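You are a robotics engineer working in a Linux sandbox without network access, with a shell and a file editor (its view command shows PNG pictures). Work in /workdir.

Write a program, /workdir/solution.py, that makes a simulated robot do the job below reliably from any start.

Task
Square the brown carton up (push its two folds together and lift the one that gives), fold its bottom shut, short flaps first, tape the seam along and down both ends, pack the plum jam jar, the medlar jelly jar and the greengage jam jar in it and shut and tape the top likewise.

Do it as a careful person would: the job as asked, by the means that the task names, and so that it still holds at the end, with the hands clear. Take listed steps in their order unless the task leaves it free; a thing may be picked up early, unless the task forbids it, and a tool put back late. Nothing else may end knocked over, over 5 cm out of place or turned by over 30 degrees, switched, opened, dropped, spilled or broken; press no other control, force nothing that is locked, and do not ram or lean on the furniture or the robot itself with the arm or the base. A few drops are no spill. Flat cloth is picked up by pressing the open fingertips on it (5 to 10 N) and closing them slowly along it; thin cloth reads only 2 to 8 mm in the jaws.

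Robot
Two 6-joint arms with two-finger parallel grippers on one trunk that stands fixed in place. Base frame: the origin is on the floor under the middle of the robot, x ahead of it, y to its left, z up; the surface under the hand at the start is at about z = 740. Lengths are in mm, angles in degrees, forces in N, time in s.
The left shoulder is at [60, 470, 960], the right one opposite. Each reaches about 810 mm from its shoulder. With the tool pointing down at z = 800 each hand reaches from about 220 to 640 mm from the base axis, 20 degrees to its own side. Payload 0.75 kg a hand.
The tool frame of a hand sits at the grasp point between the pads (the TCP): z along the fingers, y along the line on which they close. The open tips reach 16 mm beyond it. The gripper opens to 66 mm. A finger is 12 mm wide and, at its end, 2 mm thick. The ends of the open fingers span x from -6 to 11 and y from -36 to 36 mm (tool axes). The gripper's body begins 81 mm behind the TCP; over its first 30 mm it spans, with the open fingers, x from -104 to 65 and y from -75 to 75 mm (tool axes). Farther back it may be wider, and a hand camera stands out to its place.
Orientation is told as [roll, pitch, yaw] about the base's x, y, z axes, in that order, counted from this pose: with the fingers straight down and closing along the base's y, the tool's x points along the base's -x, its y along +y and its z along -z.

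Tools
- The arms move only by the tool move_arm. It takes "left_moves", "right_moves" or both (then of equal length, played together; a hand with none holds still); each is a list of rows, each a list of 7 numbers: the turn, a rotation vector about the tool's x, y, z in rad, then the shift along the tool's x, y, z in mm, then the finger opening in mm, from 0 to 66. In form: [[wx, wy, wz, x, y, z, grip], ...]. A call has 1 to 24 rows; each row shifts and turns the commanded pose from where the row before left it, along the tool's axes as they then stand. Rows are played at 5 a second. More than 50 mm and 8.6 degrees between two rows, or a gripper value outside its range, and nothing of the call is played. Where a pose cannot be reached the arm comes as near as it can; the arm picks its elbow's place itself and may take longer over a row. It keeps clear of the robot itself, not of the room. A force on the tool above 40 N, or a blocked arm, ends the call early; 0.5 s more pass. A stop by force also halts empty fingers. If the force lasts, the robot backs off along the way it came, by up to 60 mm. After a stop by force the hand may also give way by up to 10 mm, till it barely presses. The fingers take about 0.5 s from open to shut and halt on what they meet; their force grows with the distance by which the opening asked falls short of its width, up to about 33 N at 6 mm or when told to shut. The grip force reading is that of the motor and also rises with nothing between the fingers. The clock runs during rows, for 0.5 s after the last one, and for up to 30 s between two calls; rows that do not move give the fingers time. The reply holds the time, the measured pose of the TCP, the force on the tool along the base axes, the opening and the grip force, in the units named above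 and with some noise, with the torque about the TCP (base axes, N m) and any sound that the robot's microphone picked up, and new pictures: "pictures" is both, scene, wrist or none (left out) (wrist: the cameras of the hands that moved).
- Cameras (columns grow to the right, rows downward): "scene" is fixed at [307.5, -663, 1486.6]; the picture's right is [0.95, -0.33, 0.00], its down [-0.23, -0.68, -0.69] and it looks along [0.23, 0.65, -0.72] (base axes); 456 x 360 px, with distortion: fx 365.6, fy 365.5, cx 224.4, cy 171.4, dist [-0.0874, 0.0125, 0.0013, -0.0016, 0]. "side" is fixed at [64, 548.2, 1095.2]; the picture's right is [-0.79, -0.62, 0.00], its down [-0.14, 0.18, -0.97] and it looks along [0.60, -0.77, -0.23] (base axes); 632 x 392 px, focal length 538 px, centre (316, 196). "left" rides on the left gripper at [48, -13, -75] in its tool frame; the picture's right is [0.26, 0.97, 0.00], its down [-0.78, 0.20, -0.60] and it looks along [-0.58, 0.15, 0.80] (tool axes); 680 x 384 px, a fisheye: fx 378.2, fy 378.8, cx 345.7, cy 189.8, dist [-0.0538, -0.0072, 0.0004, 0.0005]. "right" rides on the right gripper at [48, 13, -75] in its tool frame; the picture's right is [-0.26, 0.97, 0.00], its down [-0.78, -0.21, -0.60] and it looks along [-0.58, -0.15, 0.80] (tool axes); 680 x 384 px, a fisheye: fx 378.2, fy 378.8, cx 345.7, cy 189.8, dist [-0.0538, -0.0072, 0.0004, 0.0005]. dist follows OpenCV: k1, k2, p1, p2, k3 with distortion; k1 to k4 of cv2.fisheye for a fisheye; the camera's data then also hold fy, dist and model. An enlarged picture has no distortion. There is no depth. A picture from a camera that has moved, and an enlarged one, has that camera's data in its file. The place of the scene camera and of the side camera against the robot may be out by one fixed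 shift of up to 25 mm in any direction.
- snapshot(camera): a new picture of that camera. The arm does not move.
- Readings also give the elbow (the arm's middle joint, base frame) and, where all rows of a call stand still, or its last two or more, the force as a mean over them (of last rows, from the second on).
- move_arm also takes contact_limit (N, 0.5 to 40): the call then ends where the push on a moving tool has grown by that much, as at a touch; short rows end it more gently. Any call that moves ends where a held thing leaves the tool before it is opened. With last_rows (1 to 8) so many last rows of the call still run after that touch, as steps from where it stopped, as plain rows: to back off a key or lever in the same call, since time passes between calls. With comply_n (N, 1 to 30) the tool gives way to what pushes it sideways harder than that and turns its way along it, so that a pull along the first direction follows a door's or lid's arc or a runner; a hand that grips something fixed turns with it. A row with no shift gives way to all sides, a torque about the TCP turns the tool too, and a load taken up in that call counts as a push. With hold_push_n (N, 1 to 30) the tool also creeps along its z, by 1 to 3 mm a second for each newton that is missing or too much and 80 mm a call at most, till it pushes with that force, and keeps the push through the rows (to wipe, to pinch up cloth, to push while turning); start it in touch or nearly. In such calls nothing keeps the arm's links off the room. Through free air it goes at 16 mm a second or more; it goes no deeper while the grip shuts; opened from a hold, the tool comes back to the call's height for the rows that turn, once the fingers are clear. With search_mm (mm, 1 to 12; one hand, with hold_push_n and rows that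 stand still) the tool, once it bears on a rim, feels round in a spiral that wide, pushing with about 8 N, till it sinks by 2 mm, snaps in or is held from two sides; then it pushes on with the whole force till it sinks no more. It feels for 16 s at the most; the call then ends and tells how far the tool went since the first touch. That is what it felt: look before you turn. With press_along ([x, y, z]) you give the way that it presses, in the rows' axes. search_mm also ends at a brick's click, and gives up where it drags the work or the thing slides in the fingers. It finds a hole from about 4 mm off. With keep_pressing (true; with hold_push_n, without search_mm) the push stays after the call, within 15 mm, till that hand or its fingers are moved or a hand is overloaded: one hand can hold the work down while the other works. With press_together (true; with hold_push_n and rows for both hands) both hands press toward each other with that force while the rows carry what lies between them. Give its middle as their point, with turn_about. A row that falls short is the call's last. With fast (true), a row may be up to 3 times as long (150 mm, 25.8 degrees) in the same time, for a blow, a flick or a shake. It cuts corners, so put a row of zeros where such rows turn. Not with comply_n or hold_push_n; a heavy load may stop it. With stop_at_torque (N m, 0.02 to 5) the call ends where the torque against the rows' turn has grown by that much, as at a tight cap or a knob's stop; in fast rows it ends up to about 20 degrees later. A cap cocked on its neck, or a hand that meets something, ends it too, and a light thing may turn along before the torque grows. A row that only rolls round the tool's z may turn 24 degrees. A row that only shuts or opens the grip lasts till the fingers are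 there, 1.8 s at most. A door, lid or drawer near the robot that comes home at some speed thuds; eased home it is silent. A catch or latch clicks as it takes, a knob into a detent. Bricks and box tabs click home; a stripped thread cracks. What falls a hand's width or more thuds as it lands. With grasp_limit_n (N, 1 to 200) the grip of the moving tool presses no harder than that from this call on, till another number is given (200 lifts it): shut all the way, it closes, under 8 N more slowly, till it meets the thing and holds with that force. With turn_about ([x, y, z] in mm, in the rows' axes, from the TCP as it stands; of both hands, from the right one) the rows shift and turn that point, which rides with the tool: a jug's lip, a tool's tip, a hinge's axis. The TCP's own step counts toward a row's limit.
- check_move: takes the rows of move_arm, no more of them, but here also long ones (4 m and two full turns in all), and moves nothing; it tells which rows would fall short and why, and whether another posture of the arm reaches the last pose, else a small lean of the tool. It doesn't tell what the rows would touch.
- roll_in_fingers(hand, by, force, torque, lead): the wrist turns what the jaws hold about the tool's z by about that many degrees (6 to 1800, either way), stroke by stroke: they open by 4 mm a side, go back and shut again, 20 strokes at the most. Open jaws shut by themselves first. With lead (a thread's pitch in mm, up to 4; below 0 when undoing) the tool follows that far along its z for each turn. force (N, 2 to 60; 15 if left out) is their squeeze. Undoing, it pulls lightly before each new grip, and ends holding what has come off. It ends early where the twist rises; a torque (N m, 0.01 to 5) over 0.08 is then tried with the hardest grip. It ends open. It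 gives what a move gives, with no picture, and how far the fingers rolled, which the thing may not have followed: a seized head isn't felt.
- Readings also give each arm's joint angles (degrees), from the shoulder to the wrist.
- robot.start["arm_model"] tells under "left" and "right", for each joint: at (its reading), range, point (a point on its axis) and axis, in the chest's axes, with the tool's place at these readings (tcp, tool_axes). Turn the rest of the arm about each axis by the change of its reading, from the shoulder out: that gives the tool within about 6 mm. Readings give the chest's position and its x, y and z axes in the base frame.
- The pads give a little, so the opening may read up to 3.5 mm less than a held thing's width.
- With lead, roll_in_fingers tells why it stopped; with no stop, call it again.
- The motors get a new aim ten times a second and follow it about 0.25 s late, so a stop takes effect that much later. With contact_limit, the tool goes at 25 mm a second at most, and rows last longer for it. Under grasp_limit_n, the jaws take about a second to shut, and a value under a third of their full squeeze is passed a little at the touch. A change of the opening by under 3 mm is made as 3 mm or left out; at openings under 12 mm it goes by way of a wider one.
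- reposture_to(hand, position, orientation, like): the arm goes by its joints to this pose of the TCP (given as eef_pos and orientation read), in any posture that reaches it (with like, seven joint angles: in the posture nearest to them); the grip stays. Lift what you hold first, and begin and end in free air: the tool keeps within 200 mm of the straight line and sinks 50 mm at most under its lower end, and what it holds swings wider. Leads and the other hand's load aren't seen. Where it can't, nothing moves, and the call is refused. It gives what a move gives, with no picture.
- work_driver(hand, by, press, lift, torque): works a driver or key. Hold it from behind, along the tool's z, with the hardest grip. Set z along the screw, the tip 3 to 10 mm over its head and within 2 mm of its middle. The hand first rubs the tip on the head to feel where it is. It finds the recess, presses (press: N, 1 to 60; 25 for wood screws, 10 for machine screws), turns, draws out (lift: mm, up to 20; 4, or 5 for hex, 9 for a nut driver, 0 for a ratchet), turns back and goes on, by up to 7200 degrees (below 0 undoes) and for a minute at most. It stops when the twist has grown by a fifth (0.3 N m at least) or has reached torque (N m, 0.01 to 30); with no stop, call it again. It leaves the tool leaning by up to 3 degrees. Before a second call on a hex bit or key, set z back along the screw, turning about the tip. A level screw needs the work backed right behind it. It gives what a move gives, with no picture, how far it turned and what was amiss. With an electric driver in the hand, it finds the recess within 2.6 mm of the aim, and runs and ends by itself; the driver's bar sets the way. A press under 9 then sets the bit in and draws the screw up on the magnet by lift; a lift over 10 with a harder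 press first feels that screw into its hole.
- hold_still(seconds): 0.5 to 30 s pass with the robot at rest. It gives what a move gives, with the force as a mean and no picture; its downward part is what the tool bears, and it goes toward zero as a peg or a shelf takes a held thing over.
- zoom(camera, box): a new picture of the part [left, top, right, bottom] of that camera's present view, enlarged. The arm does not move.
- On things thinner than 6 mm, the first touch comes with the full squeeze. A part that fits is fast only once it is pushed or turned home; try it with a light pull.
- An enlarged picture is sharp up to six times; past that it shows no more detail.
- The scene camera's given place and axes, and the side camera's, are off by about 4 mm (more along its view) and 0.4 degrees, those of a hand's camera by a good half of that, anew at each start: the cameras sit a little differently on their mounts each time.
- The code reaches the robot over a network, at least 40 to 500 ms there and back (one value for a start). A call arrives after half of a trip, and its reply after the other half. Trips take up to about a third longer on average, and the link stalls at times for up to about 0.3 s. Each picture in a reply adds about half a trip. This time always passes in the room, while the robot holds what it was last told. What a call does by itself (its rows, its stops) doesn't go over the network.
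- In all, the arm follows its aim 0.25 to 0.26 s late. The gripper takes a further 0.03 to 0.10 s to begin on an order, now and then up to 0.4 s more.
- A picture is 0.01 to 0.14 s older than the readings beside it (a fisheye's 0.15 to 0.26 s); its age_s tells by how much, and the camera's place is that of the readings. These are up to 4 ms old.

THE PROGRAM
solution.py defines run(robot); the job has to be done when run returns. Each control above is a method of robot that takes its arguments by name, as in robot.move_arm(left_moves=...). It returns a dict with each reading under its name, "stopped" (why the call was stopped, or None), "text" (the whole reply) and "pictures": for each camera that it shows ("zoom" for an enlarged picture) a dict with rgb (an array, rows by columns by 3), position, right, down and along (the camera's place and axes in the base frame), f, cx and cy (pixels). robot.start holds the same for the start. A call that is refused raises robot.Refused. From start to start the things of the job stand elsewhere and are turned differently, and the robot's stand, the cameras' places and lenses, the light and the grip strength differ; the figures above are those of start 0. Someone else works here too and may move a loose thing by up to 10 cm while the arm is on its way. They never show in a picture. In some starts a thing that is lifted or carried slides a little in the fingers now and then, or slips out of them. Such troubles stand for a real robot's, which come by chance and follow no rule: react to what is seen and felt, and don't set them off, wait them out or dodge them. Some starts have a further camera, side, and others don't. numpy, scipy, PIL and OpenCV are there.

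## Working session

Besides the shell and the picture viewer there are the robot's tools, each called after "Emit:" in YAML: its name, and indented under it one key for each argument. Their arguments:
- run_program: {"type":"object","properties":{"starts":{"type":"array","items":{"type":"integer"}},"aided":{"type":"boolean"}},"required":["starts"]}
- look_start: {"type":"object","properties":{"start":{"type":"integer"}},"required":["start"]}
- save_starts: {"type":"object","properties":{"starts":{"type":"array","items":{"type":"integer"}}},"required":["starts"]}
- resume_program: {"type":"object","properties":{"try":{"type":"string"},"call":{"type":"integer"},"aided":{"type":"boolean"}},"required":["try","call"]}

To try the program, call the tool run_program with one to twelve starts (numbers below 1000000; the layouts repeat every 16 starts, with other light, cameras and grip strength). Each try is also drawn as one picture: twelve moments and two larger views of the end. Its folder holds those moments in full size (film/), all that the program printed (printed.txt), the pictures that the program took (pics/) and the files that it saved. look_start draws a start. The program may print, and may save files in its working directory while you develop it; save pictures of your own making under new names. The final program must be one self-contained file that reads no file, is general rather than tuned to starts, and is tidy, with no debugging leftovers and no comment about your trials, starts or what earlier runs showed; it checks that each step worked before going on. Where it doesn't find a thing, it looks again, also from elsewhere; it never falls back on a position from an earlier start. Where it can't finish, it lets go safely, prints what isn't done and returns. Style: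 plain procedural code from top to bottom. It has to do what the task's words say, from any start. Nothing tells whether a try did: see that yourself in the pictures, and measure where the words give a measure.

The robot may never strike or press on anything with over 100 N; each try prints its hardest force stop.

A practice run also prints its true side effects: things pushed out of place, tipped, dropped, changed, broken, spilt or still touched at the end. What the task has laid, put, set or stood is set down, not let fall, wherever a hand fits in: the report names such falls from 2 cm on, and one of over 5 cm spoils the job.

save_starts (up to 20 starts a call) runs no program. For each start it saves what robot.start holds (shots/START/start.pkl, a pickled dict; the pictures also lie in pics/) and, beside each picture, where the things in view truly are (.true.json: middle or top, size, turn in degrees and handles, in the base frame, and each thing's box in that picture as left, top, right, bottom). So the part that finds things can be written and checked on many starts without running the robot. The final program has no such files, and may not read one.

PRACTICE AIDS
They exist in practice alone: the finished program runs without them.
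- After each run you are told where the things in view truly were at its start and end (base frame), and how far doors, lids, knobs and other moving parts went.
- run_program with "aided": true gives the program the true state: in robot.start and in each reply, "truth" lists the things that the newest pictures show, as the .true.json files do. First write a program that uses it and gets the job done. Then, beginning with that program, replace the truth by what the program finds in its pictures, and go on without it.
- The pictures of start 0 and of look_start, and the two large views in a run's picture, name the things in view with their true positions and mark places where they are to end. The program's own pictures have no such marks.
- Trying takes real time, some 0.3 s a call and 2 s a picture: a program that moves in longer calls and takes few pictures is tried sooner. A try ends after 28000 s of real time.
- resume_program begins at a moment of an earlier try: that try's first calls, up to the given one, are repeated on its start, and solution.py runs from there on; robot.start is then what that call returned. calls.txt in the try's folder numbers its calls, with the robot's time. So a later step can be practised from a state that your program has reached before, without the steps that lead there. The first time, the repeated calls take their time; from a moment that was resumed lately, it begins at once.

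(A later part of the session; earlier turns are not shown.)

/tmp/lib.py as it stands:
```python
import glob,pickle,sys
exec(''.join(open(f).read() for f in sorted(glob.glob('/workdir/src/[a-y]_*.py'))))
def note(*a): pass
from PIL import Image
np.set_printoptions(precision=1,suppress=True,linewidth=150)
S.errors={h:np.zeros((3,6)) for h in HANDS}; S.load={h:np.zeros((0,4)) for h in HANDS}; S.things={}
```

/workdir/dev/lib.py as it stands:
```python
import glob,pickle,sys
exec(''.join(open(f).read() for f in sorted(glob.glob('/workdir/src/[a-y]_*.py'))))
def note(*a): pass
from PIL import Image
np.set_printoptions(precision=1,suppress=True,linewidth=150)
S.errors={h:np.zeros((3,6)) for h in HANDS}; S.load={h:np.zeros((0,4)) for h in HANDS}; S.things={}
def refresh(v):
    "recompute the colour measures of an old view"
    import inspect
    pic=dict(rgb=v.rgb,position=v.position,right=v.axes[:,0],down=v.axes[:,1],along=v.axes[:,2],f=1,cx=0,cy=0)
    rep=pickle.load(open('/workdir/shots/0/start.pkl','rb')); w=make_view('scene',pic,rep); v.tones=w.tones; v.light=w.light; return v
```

```bash
cd /workdir
for s in 0 9 13 17 20 23 27 6; do echo "== $s"; grep -E "^(CK|TROUBLE|tape |   seat|   TRUE|hold tape|gun |STOP|REACH)" runs/071_start$s/log.txt | grep -vE "^   TRUE|^   seat|^gun|^hold" | cut -c1-120; done | head -230
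```

```text
== 0
CK 1 t 115.8
CK 2 t 203.1
CK 3 t 350.7
CK 4 t 451.4
CK 5 t 499.1
CK 6 t 601.5
tape (-9 -8 -4 84 97 99 98 97)
tape (-10 -10 -0 93 93 94 94 94)
TROUBLE tape_seam the tape does not cover the seam and both ends t 810.9
tape (-12 -11 -8 76 94 94 96 98)
tape (-3 -4 -3 70 100 99 99 99)
TROUBLE tape_seam the carton is not where it was t 863.1
tape (-13 -11 -7 77 95 97 98 102)
tape (-3 -5 -4 77 99 99 99 98)
tape (83 82 88 88 90 88 91 91)
tape (64 72 76 76 80 78 78 75 69 63 59 61 61)
tape (43 41 40 39 39 39 38 38)
CK 7 t 1177.8
CK 8 t 1411.5
CK 9 t 1571.5
tape (101 102 102 101 102 99 100 101)
tape (-0 0 61 66 69 71 72 71 68 69 71 72 0)
tape (0 40 44 54 61 67 69 62 55 61 0 -0 -0)
tape (-0 -0 0 28 37 41 49 62 67 68 60 0 0)
TROUBLE tape_seam the tape does not cover the seam and both ends t 1774.6
tape (100 101 102 102 100 101 101 98)
tape (-0 0 62 66 69 72 74 71 70 70 71 72 0)
tape (0 41 45 51 63 68 68 60 54 61 0 -0 -0)
tape (-0 -0 0 28 37 40 50 62 66 66 61 0 0)
tape (98 98 97 94 96 99 99 99)
tape (-0 0 63 68 69 71 73 70 69 68 70 73 0)
tape (0 42 45 53 63 67 69 60 55 61 0 -0 -0)
tape (-0 -0 0 31 39 42 51 63 67 63 56 0 0)
TROUBLE tape_seam the tape does not cover the seam and both ends t 2043.4
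tape (100 101 102 100 101 100 101 99)
tape (-0 0 62 67 69 71 71 71 69 69 70 73 0)
tape (0 40 46 55 63 69 64 57 54 63 0 -0 -0)
tape (-0 -0 0 30 37 40 49 61 66 65 55 0 0)
TROUBLE tape_seam the left arm cannot reach t 2102.3
tape (100 100 102 101 104 102 100 102)
tape (-0 0 62 67 69 71 71 71 70 71 72 72 0)
tape (0 40 44 52 62 69 67 60 53 61 0 -0 -0)
tape (-0 -0 0 29 37 41 50 61 66 65 58 0 0)
TROUBLE tape_seam the left arm cannot reach t 2161.3
tape (100 100 101 98 101 99 101 98)
tape (-0 0 61 67 69 71 71 72 70 70 71 73 0)
tape (0 41 45 52 61 68 66 59 54 63 0 -0 -0)
tape (-0 -0 0 31 38 41 51 63 67 66 58 0 0)
TROUBLE tape_seam the left arm cannot reach t 2220.7
tape (100 99 101 102 99 100 101 100)
tape (-0 0 62 66 69 71 71 72 70 70 71 72 0)
tape (0 39 44 52 62 69 67 59 52 61 0 -0 -0)
tape (-0 -0 0 31 38 41 51 62 68 67 58 0 0)
TROUBLE tape_seam the left arm cannot reach t 2279.9
tape (98 97 98 99 100 101 101 100)
tape (-0 0 61 66 69 71 70 71 69 68 71 72 0)
tape (0 40 44 53 62 68 64 58 55 63 0 -0 -0)
tape (-0 -0 0 30 38 40 49 64 67 66 57 0 0)
TROUBLE tape_seam the left arm cannot reach t 2338.6
tape (101 98 100 102 101 102 100 101)
tape (-0 0 62 67 70 72 72 71 71 70 71 72 0)
tape (0 41 46 53 62 70 66 57 52 60 0 -0 -0)
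tape (-0 -0 0 32 38 41 52 64 66 65 55 0 -0)
TROUBLE tape_seam the left arm cannot reach t 2397.4
== 9
CK 1 t 118.4
TROUBLE park_jars the fingers have missed the jar t 202.1
CK 2 t 307.7
CK 3 t 509.6
CK 4 t 582.8
CK 5 t 629.5
CK 6 t 732.2
tape (102 102 98 100 102 102 103 105)
tape (-0 -0 0 69 72 72 74 73 69 70 70 72 73)
tape (65 69 71 66 63 64 68 0 0 -0 -0 -0 -0)
tape (48 47 44 45 43 42 41 42)
CK 7 t 942.8
CK 8 t 1179.3
CK 9 t 1339.8
tape (100 100 99 99 100 101 100 101)
tape (-0 0 67 -2 -4 -4 -6 -4 -7 -7 -4 -2 -1)
tape (-0 0 0 -3 -3 -3 -5 -3 -7 -7 -6 -3 -0)
tape (-0 -0 0 -4 -6 -5 -6 -4 -7 -7 -5 -4 -0)
TROUBLE tape_seam the tape does not cover the seam and both ends t 1539.6
tape (100 100 100 100 100 99 100 98)
tape (-0 0 65 -5 -8 -7 -8 -7 -9 -8 -6 -3 -0)
tape (-0 0 0 -3 -4 -3 -5 -4 -6 -7 -5 -3 -0)
tape (-0 -0 0 -3 -4 -4 -5 -3 -6 -6 -5 -4 -0)
tape (99 99 99 100 99 100 99 98)
tape (-0 0 67 72 74 76 75 72 69 70 72 74 0)
tape (0 48 54 63 68 72 67 60 56 63 0 0 -0)
tape (-0 0 0 38 48 57 63 67 69 67 60 56 0)
TROUBLE tape_seam the tape does not cover the seam and both ends t 1793.2
tape (97 99 98 99 100 100 99 95)
tape (-0 0 68 73 75 76 74 71 68 68 72 75 78)
tape (70 71 69 63 57 64 0 0 -0 -0 -0 -0 -0)
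tape (45 45 42 44 42 41 40 42)
CK 10 t 1840.1
CK 11 t 1844.9
== 13
CK 1 t 127.7
TROUBLE park_jars the fingers have missed the jar t 182.2
CK 2 t 289.0
CK 3 t 572.5
CK 4 t 650.9
CK 5 t 700.4
CK 6 t 813.2
tape (104 104 105 104 104 106 103 105)
tape (-0 -0 0 69 74 73 72 69 69 68 71 73 74)
tape (69 69 70 63 61 65 68 0 0 -0 -0 0 0)
tape (40 41 38 39 37 37 39 38)
CK 7 t 1035.0
CK 8 t 1278.4
CK 9 t 1465.8
tape (97 93 94 98 99 99 95 94)
tape (-0 0 68 71 72 74 72 71 69 71 73 74 0)
tape (0 53 60 66 70 70 65 58 59 67 0 -0 -0)
tape (-0 0 0 43 50 58 63 68 68 60 53 57 0)
TROUBLE tape_seam the tape does not cover the seam and both ends t 1685.4
tape (97 94 93 96 99 99 96 96)
tape (-0 -0 69 74 73 75 73 72 70 71 74 76 0)
tape (0 52 59 65 70 69 65 59 58 65 0 -0 -0)
tape (-0 0 0 43 52 60 63 68 67 61 54 57 0)
tape (99 97 99 99 100 98 99 99)
tape (-0 -0 68 72 75 75 73 72 70 71 72 75 0)
tape (0 52 60 67 69 71 64 58 56 66 0 -0 -0)
tape (0 0 0 42 51 58 64 68 67 61 51 57 0)
TROUBLE tape_seam the tape does not cover the seam and both ends t 1949.1
tape (96 95 95 95 97 98 95 95)
tape (-0 -0 67 73 76 75 72 70 69 71 74 76 0)
tape (0 53 59 65 67 69 65 60 57 66 0 -0 -0)
tape (-0 0 0 43 52 58 64 67 67 60 55 0 0)
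tape (98 95 96 96 98 96 94 96)
tape (-0 -0 68 73 73 75 74 71 69 72 74 75 0)
tape (0 52 59 63 69 72 65 59 58 63 0 -0 -0)
tape (-0 0 0 43 48 56 63 68 68 61 54 57 0)
TROUBLE tape_seam the tape does not cover the seam and both ends t 2216.5
tape (96 96 93 94 99 95 97 93)
tape (-0 -0 68 71 75 75 74 71 70 70 72 75 0)
tape (0 53 59 63 69 71 67 60 60 67 0 -0 -0)
tape (0 0 0 43 50 56 65 69 67 62 53 56 0)
tape (94 95 92 92 91 96 97 94)
tape (-0 -0 68 72 74 76 74 70 71 71 72 75 0)
tape (0 54 61 65 69 71 64 57 59 66 0 -0 -0)
tape (0 0 0 42 50 58 65 68 68 62 52 55 0)
TROUBLE tape_seam the tape does not cover the seam and both ends t 2487.9
tape (96 94 97 100 100 97 96 94)
tape (-0 -0 68 74 74 76 73 71 70 70 72 75 0)
tape (0 53 59 65 69 71 65 58 59 65 0 -0 -0)
tape (-0 0 0 42 48 56 64 68 68 61 52 56 0)
tape (98 96 97 95 98 96 94 95)
tape (-0 -0 68 71 75 76 74 71 70 70 74 77 0)
tape (0 53 62 65 69 72 65 58 60 66 0 -0 -0)
tape (-0 0 0 41 49 58 64 68 69 62 55 59 0)
TROUBLE tape_seam the tape does not cover the seam and both ends t 2755.0
tape (98 95 100 98 99 98 97 96)
tape (-0 -0 68 71 74 75 73 72 71 69 73 74 0)
tape (0 53 58 64 69 69 64 56 58 66 0 -0 -0)
tape (-0 0 0 45 52 58 65 70 69 61 55 57 0)
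TROUBLE tape_seam the left arm cannot reach t 2802.0
tape (97 94 94 97 100 99 97 95)
tape (-0 0 69 73 75 75 73 73 71 70 73 74 0)
tape (0 52 59 65 68 70 65 58 57 64 0 -0 -0)
tape (-0 0 0 42 51 58 64 69 68 62 54 56 0)
TROUBLE tape_seam the left arm cannot reach t 2849.3
tape (99 98 97 100 99 99 97 99)
tape (-0 -0 0 71 74 74 74 72 70 70 72 76 78)
tape (67 68 70 64 57 61 69 0 -0 -0 -0 -0 -0)
tape (45 46 44 43 43 38 37 34)
CK 10 t 2899.5
CK 11 t 2905.2
== 17
CK 1 t 132.7
CK 2 t 226.9
CK 3 t 427.5
CK 4 t 505.9
CK 5 t 552.1
CK 6 t 662.8
tape (101 100 101 98 101 103 104 104)
tape (-0 -0 73 76 77 76 72 73 72 72 76 77 77)
tape (73 71 64 61 66 72 70 0 0 -0 -0 0 0)
tape (36 35 41 39 38 33 37 38)
CK 7 t 880.2
STOP stopped in row 4 (left hand): the held thing left the tool; the commanded pose is now the measured one
TROUBLE pack_jars the jar has slipped out of the fingers t 990.9
CK 8 t 1195.0
CK 9 t 1367.3
tape (96 92 91 92 96 96 95 96)
tape (-0 -0 73 77 77 78 76 73 73 75 77 77 78)
tape (73 74 70 65 65 70 74 0 -0 -0 -0 -0 -0)
tape (45 49 44 45 46 44 43 43)
CK 10 t 1575.1
CK 11 t 1581.4
== 20
CK 1 t 123.0
CK 2 t 216.1
CK 3 t 393.1
CK 4 t 472.8
CK 5 t 522.1
STOP stopped in row 2 (left hand): the arm was blocked (hand on something outside); the commanded pose is now the measur
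TROUBLE <lambda> a hand is blocked t 599.9
STOP stopped in row 2 (left hand): the arm was blocked (hand on something outside); the commanded pose is now the measur
TROUBLE <lambda> a hand is blocked t 772.1
STOP stopped in row 2 (left hand): the arm was blocked (hand on something outside); the commanded pose is now the measur
TROUBLE <lambda> a hand is blocked t 942.5
CK 6 t 1155.4
tape (101 99 100 100 102 104 104 105)
tape (-0 -0 69 69 70 72 70 71 68 69 71 73 0)
tape (0 45 55 58 63 60 54 56 64 66 0 -0 -0)
tape (-0 0 0 36 43 52 60 66 67 59 55 64 0)
TROUBLE tape_seam the tape does not cover the seam and both ends t 1372.2
tape (102 104 103 103 103 105 105 106)
tape (-0 -0 68 68 71 73 71 70 69 69 70 73 0)
tape (0 48 54 60 62 63 58 57 63 68 0 -0 -0)
tape (-0 0 0 31 35 45 54 61 61 54 51 57 0)
tape (106 103 102 101 103 104 107 103)
tape (-0 -0 68 68 68 70 70 69 69 69 68 72 0)
tape (0 46 55 59 61 61 56 55 63 66 0 -0 -0)
tape (-0 0 0 36 42 50 60 69 67 56 55 61 0)
TROUBLE tape_seam the tape does not cover the seam and both ends t 1650.3
tape (100 102 101 100 102 108 105 105)
tape (-0 -0 67 68 70 70 71 70 68 69 70 75 0)
tape (0 0 51 58 64 63 55 56 62 65 0 -0 -0)
tape (0 0 36 44 55 62 64 59 55 60 0 -0 -0)
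tape (93 93 92 95 96 96 95 100)
tape (68 72 76 77 78 78 76 76 71 69 65 64 64)
tape (40 38 43 35 39 35 39 35)
CK 7 t 1998.5
CK 8 t 2248.1
```

```bash
cd /workdir; cat dev/vm.py; for s in 23 27 6; do echo "== $s"; grep -E "^(CK|TROUBLE|tape |inside|STOP|REACH)" runs/071_start$s/log.txt | cut -c1-160; done | head -120
```

```text
"""python3 dev/vm.py RUN caller cols scale [first last] : montage of saved views by caller -> v/a.png"""
import sys,glob,pickle,numpy as np
from PIL import Image
d,who,cols,sc=sys.argv[1],sys.argv[2],int(sys.argv[3]),float(sys.argv[4]); ims=[]
exec(open('/workdir/dev/lib.py').read())
for f in sorted(glob.glob('/workdir/runs/%s/v*.pkl'%d)):
    x=pickle.load(open(f,'rb'))
    if x[-1] in who.split(',') or f[-7:-4] in who.split(','): ims.append(x[1]['rgb']); print(f[-8:],x[0],x[2]['time_s'],end='; ')
if len(sys.argv)>5: ims=ims[int(sys.argv[5]):int(sys.argv[6])]
w,h=int(680*sc),int(384*sc); M=Image.new('RGB',(w*cols,h*((len(ims)+cols-1)//cols)))
for i,im in enumerate(ims): M.paste(Image.fromarray(im).resize((w,h),Image.LANCZOS),(i%cols*w,i//cols*h))
M.save('/workdir/v/a.png')
== 23
CK 1 t 141.4
CK 2 t 276.7
CK 3 t 559.2
CK 4 t 651.8
CK 5 t 708.1
CK 6 t 839.2
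tape (100 101 101 98 97 99 98 99)
tape (-0 0 72 74 77 79 77 80 -4 -4 -5 78 75)
tape (0 0 0 65 70 71 73 76 -7 -4 -3 0 0)
tape (0 0 45 51 58 67 73 74 -7 -5 -5 0 -0)
TROUBLE tape_seam the tape does not cover the seam and both ends t 1095.7
tape (101 98 98 99 98 97 99 101)
tape (-0 0 75 75 76 78 78 79 -4 -5 -5 76 75)
tape (0 0 0 64 71 72 75 80 -7 -4 -4 0 0)
tape (0 0 47 52 60 65 71 75 -7 -6 -5 0 -0)
tape (106 104 106 106 106 100 102 107)
tape (-0 0 71 70 74 74 76 78 -6 -5 -5 72 0)
tape (-0 0 0 57 63 66 72 72 -6 -6 -6 76 75)
tape (0 0 38 49 59 63 69 70 -7 -6 -7 0 -0)
TROUBLE tape_seam the tape does not cover the seam and both ends t 1486.6
tape (103 105 105 105 100 100 102 103)
tape (-0 0 70 72 74 75 77 74 -6 -4 -5 74 0)
tape (-0 0 0 0 62 65 70 71 -6 -6 -6 72 0)
tape (-0 0 0 33 49 56 62 68 -7 -7 -7 58 0)
tape (86 87 84 85 85 93 95 94)
tape (-0 0 72 72 77 77 74 73 71 71 71 73 0)
tape (0 59 63 67 71 69 67 66 67 70 0 -0 -0)
tape (-0 0 0 49 55 61 68 69 74 66 59 0 0)
TROUBLE tape_seam the tape does not cover the seam and both ends t 1797.8
tape (84 84 83 85 90 94 96 95)
tape (-0 0 71 72 75 75 74 73 70 70 69 72 0)
tape (0 58 63 66 70 71 68 68 69 71 0 -0 -0)
tape (-0 0 0 45 55 59 65 70 72 64 57 0 0)
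tape (86 85 83 84 88 95 95 98)
tape (-0 0 72 73 76 76 75 72 73 70 71 73 0)
tape (0 59 64 66 69 69 64 64 68 70 0 -0 -0)
tape (-0 0 0 48 54 60 67 70 70 63 58 0 0)
TROUBLE tape_seam the tape does not cover the seam and both ends t 2109.6
tape (83 82 84 86 92 92 94 98)
tape (-0 0 73 73 76 76 75 73 71 72 71 72 0)
tape (0 59 66 66 71 70 67 68 68 72 0 -0 -0)
tape (-0 0 0 50 55 63 69 71 71 66 64 0 0)
tape (107 107 105 103 102 102 100 103)
tape (77 76 81 82 84 83 85 82 79 73 74 77 77)
tape (39 39 37 37 34 34 32 34)
CK 7 t 2506.9
STOP stopped in row 5 (left hand): the held thing left the tool; the commanded pose is now the measured one
TROUBLE pack_jars the jar has slipped out of the fingers t 2637.6
inside plum jam jar:((263 88 0) 0 0.14) medlar jelly jar:((263 88 0) 0 0.14) greengage jam jar:((263 88 0) 0 0.14)
STOP stopped in row 4 (left hand): the held thing left the tool; the commanded pose is now the measured one
TROUBLE pack_jars the jar has slipped out of the fingers t 2814.2
inside plum jam jar:((357 94 0) 0 0.84) medlar jelly jar:((405 46 0) 0 0.87) greengage jam jar:((264 88 0) 0 0.12)
inside plum jam jar:((360 94 0) 0 0.87) medlar jelly jar:((402 43 0) 0 0.87) greengage jam jar:((360 10 0) 0 0.87)
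CK 8 t 2932.1
CK 9 t 3142.1
tape (103 101 99 97 93 99 102 96)
tape (-0 0 70 75 76 78 78 80 -9 -8 -5 77 0)
tape (-0 0 0 0 62 67 71 71 -7 -7 -7 70 73)
tape (-0 0 28 44 53 61 67 71 -8 -6 -6 0 -0)
TROUBLE tape_seam the tape does not cover the seam and both ends t 3395.4
tape (96 99 98 98 93 96 101 99)
tape (-0 0 70 75 77 77 79 70 -8 -7 -5 75 0)
tape (-0 0 0 56 62 65 71 72 -6 -7 -6 73 0)
tape (-0 -0 0 29 46 56 61 64 -6 -6 -5 57 0)
tape (101 97 99 95 97 99 100 98)
tape (-0 0 71 76 78 80 79 81 -8 -8 72 77 0)
tape (-0 0 0 58 65 71 73 75 -7 -7 66 70 0)
tape (-0 0 0 40 52 60 66 71 -6 -7 65 0 0)
TROUBLE tape_seam the tape does not cover the seam and both ends t 3712.6
tape (95 96 96 95 89 87 94 99)
tape (-0 0 71 74 78 78 78 81 -8 -7 72 76 0)
tape (0 0 0 61 65 69 74 74 -7 -6 64 69 0)
tape (-0 0 0 41 50 61 65 70 -7 -7 63 0 0)
tape (99 98 94 95 91 91 104 99)
tape (-0 0 71 74 78 78 77 77 -7 -7 73 77 0)
tape (-0 0 0 58 64 70 75 74 -7 -7 63 71 0)
tape (-0 0 0 42 52 56 66 69 -7 -7 64 0 0)
TROUBLE tape_seam the tape does not cover the seam and both ends t 4029.8
tape (101 101 94 94 95 94 99 101)
tape (-0 0 71 73 77 79 78 79 -7 -7 73 76 0)
tape (-0 0 0 59 64 70 72 77 -6 -7 63 68 0)
tape (-0 0 0 39 50 56 65 70 -7 -7 67 60 0)
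TROUBLE tape_seam the left arm cannot reach t 4083.0
tape (97 99 98 95 93 92 92 101)
tape (-0 0 70 75 76 78 78 81 -7 -7 72 75 0)
tape (-0 0 0 60 65 69 74 73 -7 -8 60 66 0)
tape (-0 0 0 38 51 59 65 70 -7 -7 67 59 0)
TROUBLE tape_seam the left arm cannot reach t 4136.7
tape (101 97 98 96 96 92 96 102)
tape (-0 0 71 74 77 79 79 76 -8 -8 72 76 0)
tape (-0 0 0 60 64 69 73 69 -7 -7 59 67 0)
tape (-0 0 0 37 52 58 65 69 -7 -6 65 60 0)
TROUBLE tape_seam the left arm cannot reach t 4190.9
tape (97 98 95 95 91 90 96 102)
tape (-0 0 71 75 76 79 79 66 -7 -7 74 75 0)
tape (-0 0 0 60 64 70 74 74 -6 -8 62 67 0)
tape (-0 0 0 37 51 59 65 65 -6 -6 67 58 0)
TROUBLE tape_seam the left arm cannot reach t 4244.1
tape (99 99 97 97 95 87 91 95)
tape (-0 0 71 74 76 79 79 79 -8 -7 73 74 0)
tape (-0 0 0 60 65 70 74 75 -7 -7 60 67 0)
tape (-0 0 0 37 51 59 64 70 -6 -7 66 0 0)
TROUBLE tape_seam the left arm cannot reach t 4297.0
== 27
CK 1 t 131.0
CK 2 t 236.1
CK 3 t 464.6
CK 4 t 549.1
CK 5 t 640.5
CK 6 t 782.7
tape (102 100 103 102 100 102 100 102)
tape (-0 -0 0 65 72 71 72 72 68 64 65 68 71)
tape (64 66 65 61 56 59 65 0 0 -0 -0 -0 0)
tape (44 42 39 40 39 38 37 35)
CK 7 t 1037.1
STOP stopped in row 11 (left hand): the held thing left the tool; the commanded pose is now the measured one
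TROUBLE pack_jars the jar has slipped out of the fingers t 1225.0
inside plum jam jar:((360 95 0) 0 0.87) medlar jelly jar:((357 47 0) 0 0.36) greengage jam jar:((399 -52 0) 0 0.17)
inside plum jam jar:((357 95 0) 0 0.87) medlar jelly jar:((402 7.9 0) 0 0.42) greengage jam jar:((357 7.9 0) 0 0.84)
```

```bash
cd /workdir; cat src/c_vision.py
```

```text
# ---------------------------------------------------------------- the carton's model

LENGTH, WIDTH, CARD, FLAP = 200.0, 140.0, 3.5, 70.0
WALLS = ("front", "back", "left", "right")


def carton(middle, axes, square=90.0, flaps=None):
    """A carton: its middle, its axes (along the seam, toward the top, from front to back), the angle
    between its walls and the angles of the folded flaps, by (wall, end), with end +1 for the top."""
    return SimpleNamespace(middle=middle, axes=axes, square=square, flaps=dict(flaps or {}))


def wall_frame(box, wall):
    """A wall's middle, its lengthwise direction, its outward normal, its half length and half height."""
    along, up, back = box.axes.T
    across = along * cos(box.square) + back * sin(box.square)
    if wall in ("front", "back"):
        s = 1 if wall == "back" else -1
        return box.middle + s * (across * WIDTH + back * CARD) / 2, along, s * back, LENGTH / 2, 48.0
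    s = 1 if wall == "right" else -1
    out = s * np.cross(up, across)
    return box.middle + (s * along * LENGTH + out * CARD) / 2, across, out, WIDTH / 2, 44.5


def hinge(box, wall, end):
    """The middle of a flap's crease, the direction of the unfolded flap and the wall's outward normal."""
    middle, _, out, _, height = wall_frame(box, wall)
    return middle + end * height * box.axes[:, 1], end * box.axes[:, 1], out


def on_flap(crease, angle, radius, above=0.0):
    """A point at a radius from the crease and some way over the outer face of a flap folded by angle."""
    pivot, up, out = crease
    return pivot + radius * (up * cos(angle) - out * sin(angle)) + (above + CARD / 2) * (out * cos(angle) + up * sin(angle))


def panels(box):
    """The walls and flaps as blocks."""
    blocks = []
    for wall in WALLS:
        middle, along, out, half, height = wall_frame(box, wall)
        blocks.append((middle, np.column_stack([along, box.axes[:, 1], out]), vec(half, height, CARD / 2)))
        for end in (1, -1):
            pivot, up, _ = hinge(box, wall, end)
            angle = box.flaps.get((wall, end), 0)
            way = up * cos(angle) - out * sin(angle)
            blocks.append((pivot + way * FLAP / 2, np.column_stack([along, way, np.cross(along, way)]),
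                           vec(half - 3.8, FLAP / 2, CARD / 2)))
    return blocks


def brown_part(box):
    """The panels as they look: their cut edges are dark."""
    return [(middle, axes, half - vec(0, 0, .9)) for middle, axes, half in panels(box)]


def flat_carton(x, y, yaw, square=2.0):
    """A carton that lies on its front wall."""
    return carton(vec(x, y, TABLE + CARD + WIDTH / 2 * sin(square)), turn(Z * yaw), square)


def standing(box):
    return abs(box.axes[2, 1]) > .7


def upper_end(box):
    return 1 if box.axes[2, 1] > 0 else -1


# ---------------------------------------------------------------- the other things' models

SPOKES = unit(np.array([(x, y, z) for x in (-1, 0, 1) for y in (-1, 0, 1) for z in (-1, 0, 1) if x or y or z], float))


def drum(middle, radius, half_height):
    """Points that span an upright cylinder."""
    return np.array([middle + heading(a) * radius + Z * z for a in range(0, 360, 12) for z in (half_height, -half_height)])


def bar(middle, half, rounding):
    """Points that span a block with rounded edges."""
    return np.array([middle + (half - rounding) * corner + spoke * rounding for corner in np.sign(SPOKES[SPOKES.all(1)])
                     for spoke in SPOKES if (spoke * corner >= 0).all()])


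# The tape gun's frame has its origin in the roller, x from the handle to the nose and z along the roller, up as it lies.
GUN_PARTS = [(bar(vec(-226.5, 31.9, .5), vec(63.7, 10.5, 15.8), 4.2), "red"), (drum(vec(-104.4, 57.1, 0), 53.8, 24.2), "brown")]
GUN_HUB = (drum(vec(-104.4, 57.1, 24), 36.6, .5), "red")
GUN_MIDDLE = vec(-138.5, 50.5, 0)

JARS = {"plum jam jar": "purple", "medlar jelly jar": "orange", "greengage jam jar": "green"}
JAR_RADIUS, JAR_HEIGHT = 25.5, 64.0
LID_CHECK = cv2.getStructuringElement(cv2.MORPH_ELLIPSE, (13, 13))  # Fills the white checks on the lids.
JAR_PARTS = [(np.vstack([drum(Z * 25, JAR_RADIUS, 24), drum(Z * 58, 24.5, 6)]), "other")]

# The leaflet leans back from its origin, the middle of its lower edge, along its x.
LEAFLET_SLOPE, LEAFLET_WIDTH, LEAFLET_LENGTH = vec(.45, 0, .893), 420.0, 297.0


def solids(pose, parts):
    return [(*pose, points, tone) for points, tone in parts]


# ---------------------------------------------------------------- cameras

def project(camera, points):
    c = (points - camera.position) @ camera.axes
    k = camera.dist
    if camera.fisheye:
        r = norm(c[..., :2]) + 1e-9
        t = np.minimum(np.arctan2(r, c[..., 2]), 1.6)
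        x, y = np.moveaxis(c[..., :2], -1, 0) * t * (1 + t**2 * (k[0] + t**2 * (k[1] + t**2 * (k[2] + t**2 * k[3])))) / r
    else:
        x, y = np.clip(np.moveaxis(c[..., :2], -1, 0) / np.maximum(c[..., 2], 1), -1.5, 1.5)
        r2 = x * x + y * y
        s = 1 + r2 * (k[0] + r2 * (k[1] + r2 * k[4]))
        x, y = x * s + 2 * k[2] * x * y + k[3] * (r2 + 2 * x * x), y * s + k[2] * (r2 + 2 * y * y) + 2 * k[3] * x * y
    return np.stack([x, y], -1) * camera.focal + camera.centre


def nudged(camera, d):
    return SimpleNamespace(**{**vars(camera), "position": camera.position + d[:3], "axes": turn(d[3:6]) @ camera.axes})


def placed(view, errors=None):
    """A hand camera's view, put where the arm's errors say that it was."""
    errors = S.errors[view.hand] if errors is None else errors
    p, R = true_pose(view.hand, view.joints[view.hand], errors)
    return SimpleNamespace(**{**vars(view), "position": p + R @ (view.mount[0] + errors[2, :3]),
                              "axes": R @ turn(errors[2, 3:]) @ view.mount[1], "errors": errors})


def ramp(v, low, high):
    return np.clip((v - low) / (high - low), 0, 1)


def make_view(name, picture, reply):
    """A picture with its camera, its colour measures and the part that the robot itself does not hide."""
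    view = SimpleNamespace(
        hand=name if name in HANDS else None, rgb=picture["rgb"], position=np.array(picture["position"]),
        axes=np.column_stack([picture[k] for k in ("right", "down", "along")]),
        focal=vec(picture["f"], picture.get("fy", picture["f"])), centre=vec(picture["cx"], picture["cy"]),
        dist=picture.get("dist", np.zeros(5)), fisheye=picture.get("model") == "fisheye",
        joints={h: read_joints(reply, h) for h in HANDS})
    if view.hand:
        tcp, R = read_pose(reply, name)
        view.mount = (R.T @ (view.position - tcp) - TCP_TO_TIP, R.T @ view.axes)
        view = placed(view)
    smooth = cv2.GaussianBlur(view.rgb.astype(np.float32), (0, 0), .8) + 4
    red, yellow = np.log(smooth[..., 0] / smooth[..., 1]), np.log(smooth[..., 1] / smooth[..., 2])
    view.light = np.log(smooth.mean(2) + 10)
    bluish = (red + yellow < -.03) & (red < -.02) & (yellow < .12) & (smooth[..., 2] > 85)
    table = np.median(np.vstack([np.stack([red, yellow, view.light], -1)[bluish], (-.1, -.04, 5.3)]), 0)
    view.warmth = red + yellow
    glow = view.warmth - (255 - smooth[..., 0]) * .003  # The cameras wash bright colours out.
    red, yellow = red - table[0], yellow - table[1]
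    warm, other = ramp(red, 0, .1) * ramp(yellow - .55 * red, 0, .12), ramp(np.hypot(red, .8 * yellow), .07, .18)
    view.tones = {"brown": warm * ramp(red + yellow, .27, .47), "orange": warm * ramp(glow, .5, .72),
                  "red": ramp(red - yellow, .2, .8) * ramp(yellow, -.3, -.1), "other": other,
                  "white": ramp(red + yellow + view.light - table[2], .05, .3) * ramp(-red - yellow, -.4, -.28),
                  "green": ramp(-red, .02, .15) * ramp(yellow, .18, .34), "purple": ramp(red, .12, .28) * ramp(-yellow, .05, .2)}
    for tone in (*JARS.values(), "other"):
        view.tones[tone] = cv2.morphologyEx(view.tones[tone], cv2.MORPH_CLOSE, LID_CHECK)
    hidden = np.zeros(red.shape, np.uint8)
    for hand in HANDS:
        balls = arm_balls(hand, view.joints[hand], reply[hand + "_gripper_width"])
        n = len(FINGER_BALLS)
        groups = [balls[:n], balls[n:2 * n]] + ([] if hand == name else list(balls[2 * n:, None]))
        for group in groups:
            points = (group[:, None, :3] + SPOKES * (group[:, None, 3:] + (3 if hand == name else 14))).reshape(-1, 3)
            points = points[unit(points - view.position) @ view.axes[:, 2] > .1]
            if len(points):
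                cv2.fillConvexPoly(hidden, cv2.convexHull(project(view, points).astype(np.int32)), 1)
    view.clear = 1 - hidden.astype(np.float32)
    return view


def sample(image, uv):
    uv = np.atleast_3d(uv.astype(np.float32)) if uv.ndim == 3 else uv[None].astype(np.float32)
    return cv2.remap(image, uv[..., 0], uv[..., 1], cv2.INTER_LINEAR).squeeze()


# ---------------------------------------------------------------- searching the table

def ring(middle, radius, count=10):
    return np.array([middle + heading(360 * k / count) * radius for k in range(count)])


def row(start, end, count=6):
    return np.linspace(start, end, count)


def rectangle(a, b):
    return np.vstack([row(vec(-a, s * b, 0), vec(a, s * b, 0), 9) for s in (1, -1)] + [
        row(vec(s * a, -b, 0), vec(s * a, b, 0), 7) for s in (1, -1)])


# What a thing looks like from above: a tone, a height, whether it shows or not, and points in the thing's frame.
GUN_MARKS = [("red", 780, 1, row(vec(-35, -19, 0), vec(-140, -19, 0))), ("red", 794, 1, ring(vec(34, 7, 0), 24)),
             ("red", 780, -1, np.vstack([row(vec(-45, v, 0), vec(-140, v, 0)) for v in (-54, 16)])),
             ("orange", 794, 1, ring(vec(34, 7, 0), 45))]
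LEAFLET_MARKS = [("white", 740, -1, row(vec(-12, -200, 0), vec(-12, 200, 0), 20)),
                 ("white", 750, 1, row(vec(5, -200, 0), vec(5, 200, 0), 20)),
                 ("white", 770, 1, np.array([(15, v, 0) for v in (-203, 203)])),
                 ("white", 770, -1, np.array([(15, v, 0) for v in (-222, 222)]))]


def jar_marks(name, floor=0):
    lid = TABLE + floor + JAR_HEIGHT
    return [(JARS[name], lid, sign, ring(STILL, radius, 14)) for sign, radius in ((1, 9), (1, 19), (-1, 33))] + [
        ("other", TABLE, 1, ring(STILL, 18)), ("brown", TABLE, -1, ring(STILL, 50))]


def lying_jar_marks(name):
    lid = [(JARS[name], TABLE + 46, 1, row(vec(u, -12, 0), vec(u, 12, 0))) for u in (24, 27)]
    return lid + [("other", TABLE + JAR_RADIUS, sign, rectangle(33 - 10 * sign, 26 - 9 * sign)) for sign in (1, -1)]


def carton_marks(box):
    """The marks of a carton that lies or stands as the given one does."""
    axes = turn(Z * azimuth(box.axes[:, 0]))
    reach = np.array([np.abs((middle - box.middle) @ axes) + np.abs(axes.T @ own) @ half for middle, own, half in panels(box)])
    half, top = reach.max(0)[:2], box.middle[2] + reach[::3, 2].max()
    return [("brown", z, sign, rectangle(*half - 15 * sign)) for z in (TABLE + 8, top - 3) for sign in (1, -1)]


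def shows(views, tone, points):
    """From 1 where the views show a tone at the points to -1 where they do not; 0 where none sees them."""
    total, weight = 0, .15
    for view in views:
        uv = project(view, points)
        seen = sample(view.clear, uv) * (first_hit(view.position, points, [DECK], -12) > 1)
        total, weight = total + seen * (2 * sample(view.tones[tone], uv) - 1), weight + seen
    return total / weight


def search(views, marks, middle, reach, yaws=(0,), step=4):
    """The place within reach of a point and the yaw at which a thing's marks fit best, and how well, up to 1."""
    margin, count = int(max(norm(mark[3]).max() for mark in marks) / step) + 2, int(reach / step)
    line = np.arange(-count - margin, count + margin + 1) * step
    grid = level(middle) + line[:, None, None] * X + line[:, None] * Y
    maps = {(tone, z): shows(views, tone, grid + Z * z).astype(np.float32) for tone, z, _, _ in marks}
    best, size = (-1, None, None), 2 * count + 1
    for yaw in yaws:
        score = 0
        for tone, z, sign, points in marks:
            cells = np.round(points @ turn(Z * yaw).T / step).astype(int) + margin
            score = score + sign * sum(maps[tone, z][i:i + size, j:j + size] for i, j, _ in cells) / len(cells) / len(marks)
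        i, j = np.unravel_index(cv2.blur(score, (3, 3)).argmax(), score.shape)
        best = max(best, (score[i, j], grid[i + margin, j + margin], yaw), key=lambda b: b[0])
    return best[1], best[2], best[0]


# ---------------------------------------------------------------- fitting outlines

def first_hit(eye, points, blocks, shrink=0.0):
    """The share of the way from the eye to each point at which a block is first met."""
    first = np.full(points.shape[:-1], np.inf)
    for middle, axes, half in blocks:
        start, way = (eye - middle) @ axes, (points - eye) @ axes + 1e-9
        a, b = (shrink - half - start) / way, (half - shrink - start) / way
        enter, leave = np.minimum(a, b).max(-1), np.maximum(a, b).min(-1)
        first = np.where((enter < leave) & (enter > 0), np.minimum(first, enter), first)
    return first


def block_points(blocks, index, local):
    middles, axes = (np.array([b[k] for b in blocks])[index] for k in (0, 1))
    return middles + np.einsum("nij,nj->ni", axes, local)


def outline(eye, blocks, spacing=9):
    """Points on the blocks' visible outlines: block, place and outward way in its axes, and whether
    only background lies beyond."""
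    index, local, outward = [], [], []
    for i, (middle, axes, half) in enumerate(blocks):
        seen_from = (eye - middle) @ axes
        for k in np.flatnonzero(half > 5):
            u, v = (k + 1) % 3, (k + 2) % 3
            for su, sv in ((1, 1), (1, -1), (-1, 1), (-1, -1)):
                if (su * seen_from[u] > half[u]) == (sv * seen_from[v] > half[v]):
                    continue
                n = int(2 * half[k] / spacing)
                p = np.zeros((n, 3))
                p[:, k], p[:, u], p[:, v] = ((np.arange(n) + .5) / n * 2 - 1) * half[k], su * half[u], sv * half[v]
                way = unit(np.cross(p - seen_from, np.eye(3)[k]))
                index += [i] * n
                local.append(p)
                outward.append(way * np.sign(way[:, u] * su + way[:, v] * sv)[:, None])
    index, local, outward = np.array(index), np.vstack(local), np.vstack(outward)
    points = block_points(blocks, index, local)
    distance = norm(points - eye)
    near, far = (block_points(blocks, index, local + d * outward) for d in (2.5, 6))
    beyond = first_hit(eye, near, blocks)
    keep = (first_hit(eye, points, blocks, .3) > 1 - 2 / distance) & (beyond > 1 + 8 / distance)
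    keep &= first_hit(eye, points, [DECK], -12) > 1
    return index[keep], local[keep], outward[keep], (np.isinf(beyond) & np.isinf(first_hit(eye, far, blocks)))[keep]


def silhouette(eye, shapes, spacing=4):
    """The same for convex solids, each as if it stood alone."""
    rows = []
    for i, (origin, axes, points, _) in enumerate(shapes):
        hull = ConvexHull(np.vstack([(eye - origin) @ axes, points]))
        for corners, plane in zip(hull.simplices, hull.equations):
            if 0 in corners:
                a, b = hull.points[corners[corners > 0]]
                n = int(norm(b - a) / spacing + .75)
                rows += [(i, a + (b - a) * (k + .5) / n, plane[:3], True) for k in range(n)]
    return map(np.array, zip(*rows))


def edge_evidence(view, model, x, scale):
    """Across each outline point, how much each place looks like that edge; and how the points move with x."""
    camera, blocks = model(x)
    plain = len(blocks[0]) == 3
    index, local, outward, rim = (outline if plain else silhouette)(camera.position, blocks)
    tones = np.array(["brown" if plain else b[3] for b in blocks])[index]

    def pixels(values, offset=0):
        camera, blocks = model(values)
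        return project(camera, block_points(blocks, index, local + offset))

    uv = pixels(x)
    normal = unit(pixels(x, outward) - uv)
    slopes = np.stack([((pixels(x + .1 * e) - uv) * normal).sum(1) / .1 for e in np.eye(len(x))], 1)
    width = int(np.clip(scale / 2, 2, 8))
    reach = int(2.5 * scale + width + 1)
    across = np.arange(-reach, reach + 1.0)
    grid = uv[:, None] + across[:, None] * normal[:, None]

    def profile(image):
        return sum(sample(image, grid + k * normal[:, None, ::-1] * [1, -1]) for k in (-3, 0, 3)) / 3

    def fall(image, w):
        return cv2.filter2D(profile(image), -1, np.r_[np.ones(w), 0, -np.ones(w)][None] / w)

    clear = cv2.erode((profile(view.clear) > .99).astype(np.uint8), np.ones((1, 2 * width + 1), np.uint8))
    inner = .4 * ramp(np.abs(fall(view.light, 2)), 0, .25) ** 2 * (scale < 8)
    outer = sum(ramp(fall(view.tones[tone], width), 0, 1) ** 2 * (tones == tone)[:, None] for tone in set(tones))
    evidence = (np.where(rim[:, None], outer, inner) if plain else outer + 5 * inner * (scale < 5)) * clear
    return evidence, across, slopes, rim & (clear[:, reach] > 0)


def fit_outline(views, model, spread, scales):
    """Finds the values x, around zero by spread, for which model(view, x) = (camera, blocks) fits the views.

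    Returns x, its covariance and the share of the silhouette that was found.
    """
    x, prior = np.zeros(len(spread)), np.diag(1 / np.square(spread))
    for scale in scales:
        found = [edge_evidence(v, lambda values: model(v, values), x, scale) for v in views]
        evidence, slopes, rim = (np.concatenate([f[k] for f in found]) for k in (0, 2, 3))
        across, step = found[0][1], np.zeros(len(x))
        for _ in range(4):
            likely = evidence * np.exp(-.5 * ((across - (slopes @ step)[:, None]) / scale) ** 2)
            weight = likely.max(1) / (likely.max(1) + .1) / (scale * scale + 1) / 4
            information = slopes.T * weight @ slopes + prior
            step = np.linalg.solve(information, slopes.T * weight @ (likely @ across / (likely.sum(1) + 1e-9)) - prior @ x)
        x = x + step
    return x, np.linalg.inv(information), (likely.max(1)[rim] > .15).sum() / max(rim.sum(), 25)


def fingertips(view):
    """Where the corners of the open fingertips should lie in a hand's view."""
    p, R = true_pose(view.hand, view.joints[view.hand], view.errors)
    return project(view, p + np.array([(6, 33.2, 0), (6, -33.2, 0)]) @ R.T)


def find_fingertips(views):
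    """Where they do lie. The fingers stand still in the views of a hand, while the room moves."""
    light = np.sort([cv2.GaussianBlur(v.rgb.max(2).astype(np.float32), (0, 0), .7) for v in views], 0)[2:].mean(0)
    corners = []
    for slant, corner in zip((.35, -.35), fingertips(views[0])):
        left, top = (corner - 45).astype(int)
        window = light[top:top + 110, left:left + 90]
        labels = cv2.connectedComponents((window < np.percentile(window, [10, 75]).mean()).astype(np.uint8))[1]
        rows, columns = np.nonzero(labels == np.bincount(labels[labels > 0]).argmax())
        height = rows + slant * columns
        highest = height < height.min() + 1.5
        corners.append((left + columns[highest].mean(), top + rows[highest].mean()))
    return np.array(corners)


def calibrate(views, place):
    """Finds the arms' errors and the flat carton's place (x, y, yaw) from hand views of it."""
    spread = np.array([[1, 1, 1, 3, 3, 3], [2.5, 2.5, 2.5, .3, .3, .3], [2.3, 2.3, 2.3, .3, .3, .3]])
    slack = np.diag(np.square([.7, .7, .7, .15, .15, .15]))
    own = {h: [v for v in views if v.hand == h] for h in HANDS}
    tips = {h: find_fingertips(own[h]) for h in HANDS}
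    for doubt, scales in ((4, (32, 24, 16, 10, 6, 4, 2.5)), (1.5, (10, 6, 4, 2.5, 1.5)), (1, (4, 2.5, 1.5, 1.5))):
        blocks, start, sightings = brown_part(flat_carton(*place)), place, []
        for view in map(placed, views):
            d, covariance, share = fit_outline([view], lambda v, x: (nudged(v, x), blocks), doubt * vec(4, 4, 4, 1, 1, 1), scales)
            if share > .6:
                sightings.append((view, nudged(view, d), np.linalg.inv(np.linalg.cholesky(covariance + slack))))

        def misfit(x):
            errors, W = dict(zip(HANDS, x[3:].reshape(2, 3, 6) * spread)), turn(Z * (x[2] - start[2]))
            rows = [x[3:]] + [(fingertips(placed(own[h][0], errors[h])) - tips[h]).ravel() / 1.5 for h in HANDS]
            for view, seen, whiten in sightings:
                camera = placed(view, errors[view.hand])
                position = W.T @ (camera.position - vec(*x[:2], 0)) + vec(*start[:2], 0)
                rows.append(whiten @ np.r_[position - seen.position, turn_of(W.T @ camera.axes @ seen.axes.T)])
            return np.concatenate(rows)

        best = least_squares(misfit, np.r_[place, np.ravel([S.errors[h] / spread for h in HANDS])], loss="soft_l1", f_scale=2, max_nfev=12)
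        place, S.errors = best.x[:3], dict(zip(HANDS, best.x[3:].reshape(2, 3, 6) * spread))
    agree = [s[0].hand for s, r in zip(sightings, norm(best.fun[44:].reshape(-1, 6))) if r < 5]
    return place, min(agree.count(h) for h in HANDS)
```

```bash
cd /workdir; python3 dev/vm.py 071_start23 tape_shows 3 0.62 0 12 | cut -c1-400; cp v/a.png v/b.png; python3 dev/vm.py 071_start9 tape_shows 3 0.62 4 16 | cut -c1-300
```

```text
v092.pkl left 1074.8; v093.pkl left 1081.5; v094.pkl left 1085.6; v095.pkl left 1089.2; v098.pkl left 1131.2; v099.pkl left 1138.1; v100.pkl left 1142.5; v101.pkl left 1146.2; v127.pkl left 1467.5; v128.pkl left 1473.3; v129.pkl left 1477.1; v130.pkl left 1480.5; v133.pkl left 1520.3; v134.pkl left 1526.4; v135.pkl left 1530.2; v136.pkl left 1533.8; v157.pkl left 1777.8; v158.pkl left 1783.6; v159
v094.pkl left 922.5; v095.pkl left 927.5; v096.pkl left 930.3; v097.pkl right 941.4; v148.pkl left 1523.9; v149.pkl left 1529.2; v150.pkl left 1532.0; v151.pkl left 1534.6; v154.pkl left 1567.2; v155.pkl left 1572.7; v156.pkl left 1575.5; v157.pkl left 1578.0; v178.pkl left 1777.3; v179.pkl left 178
```

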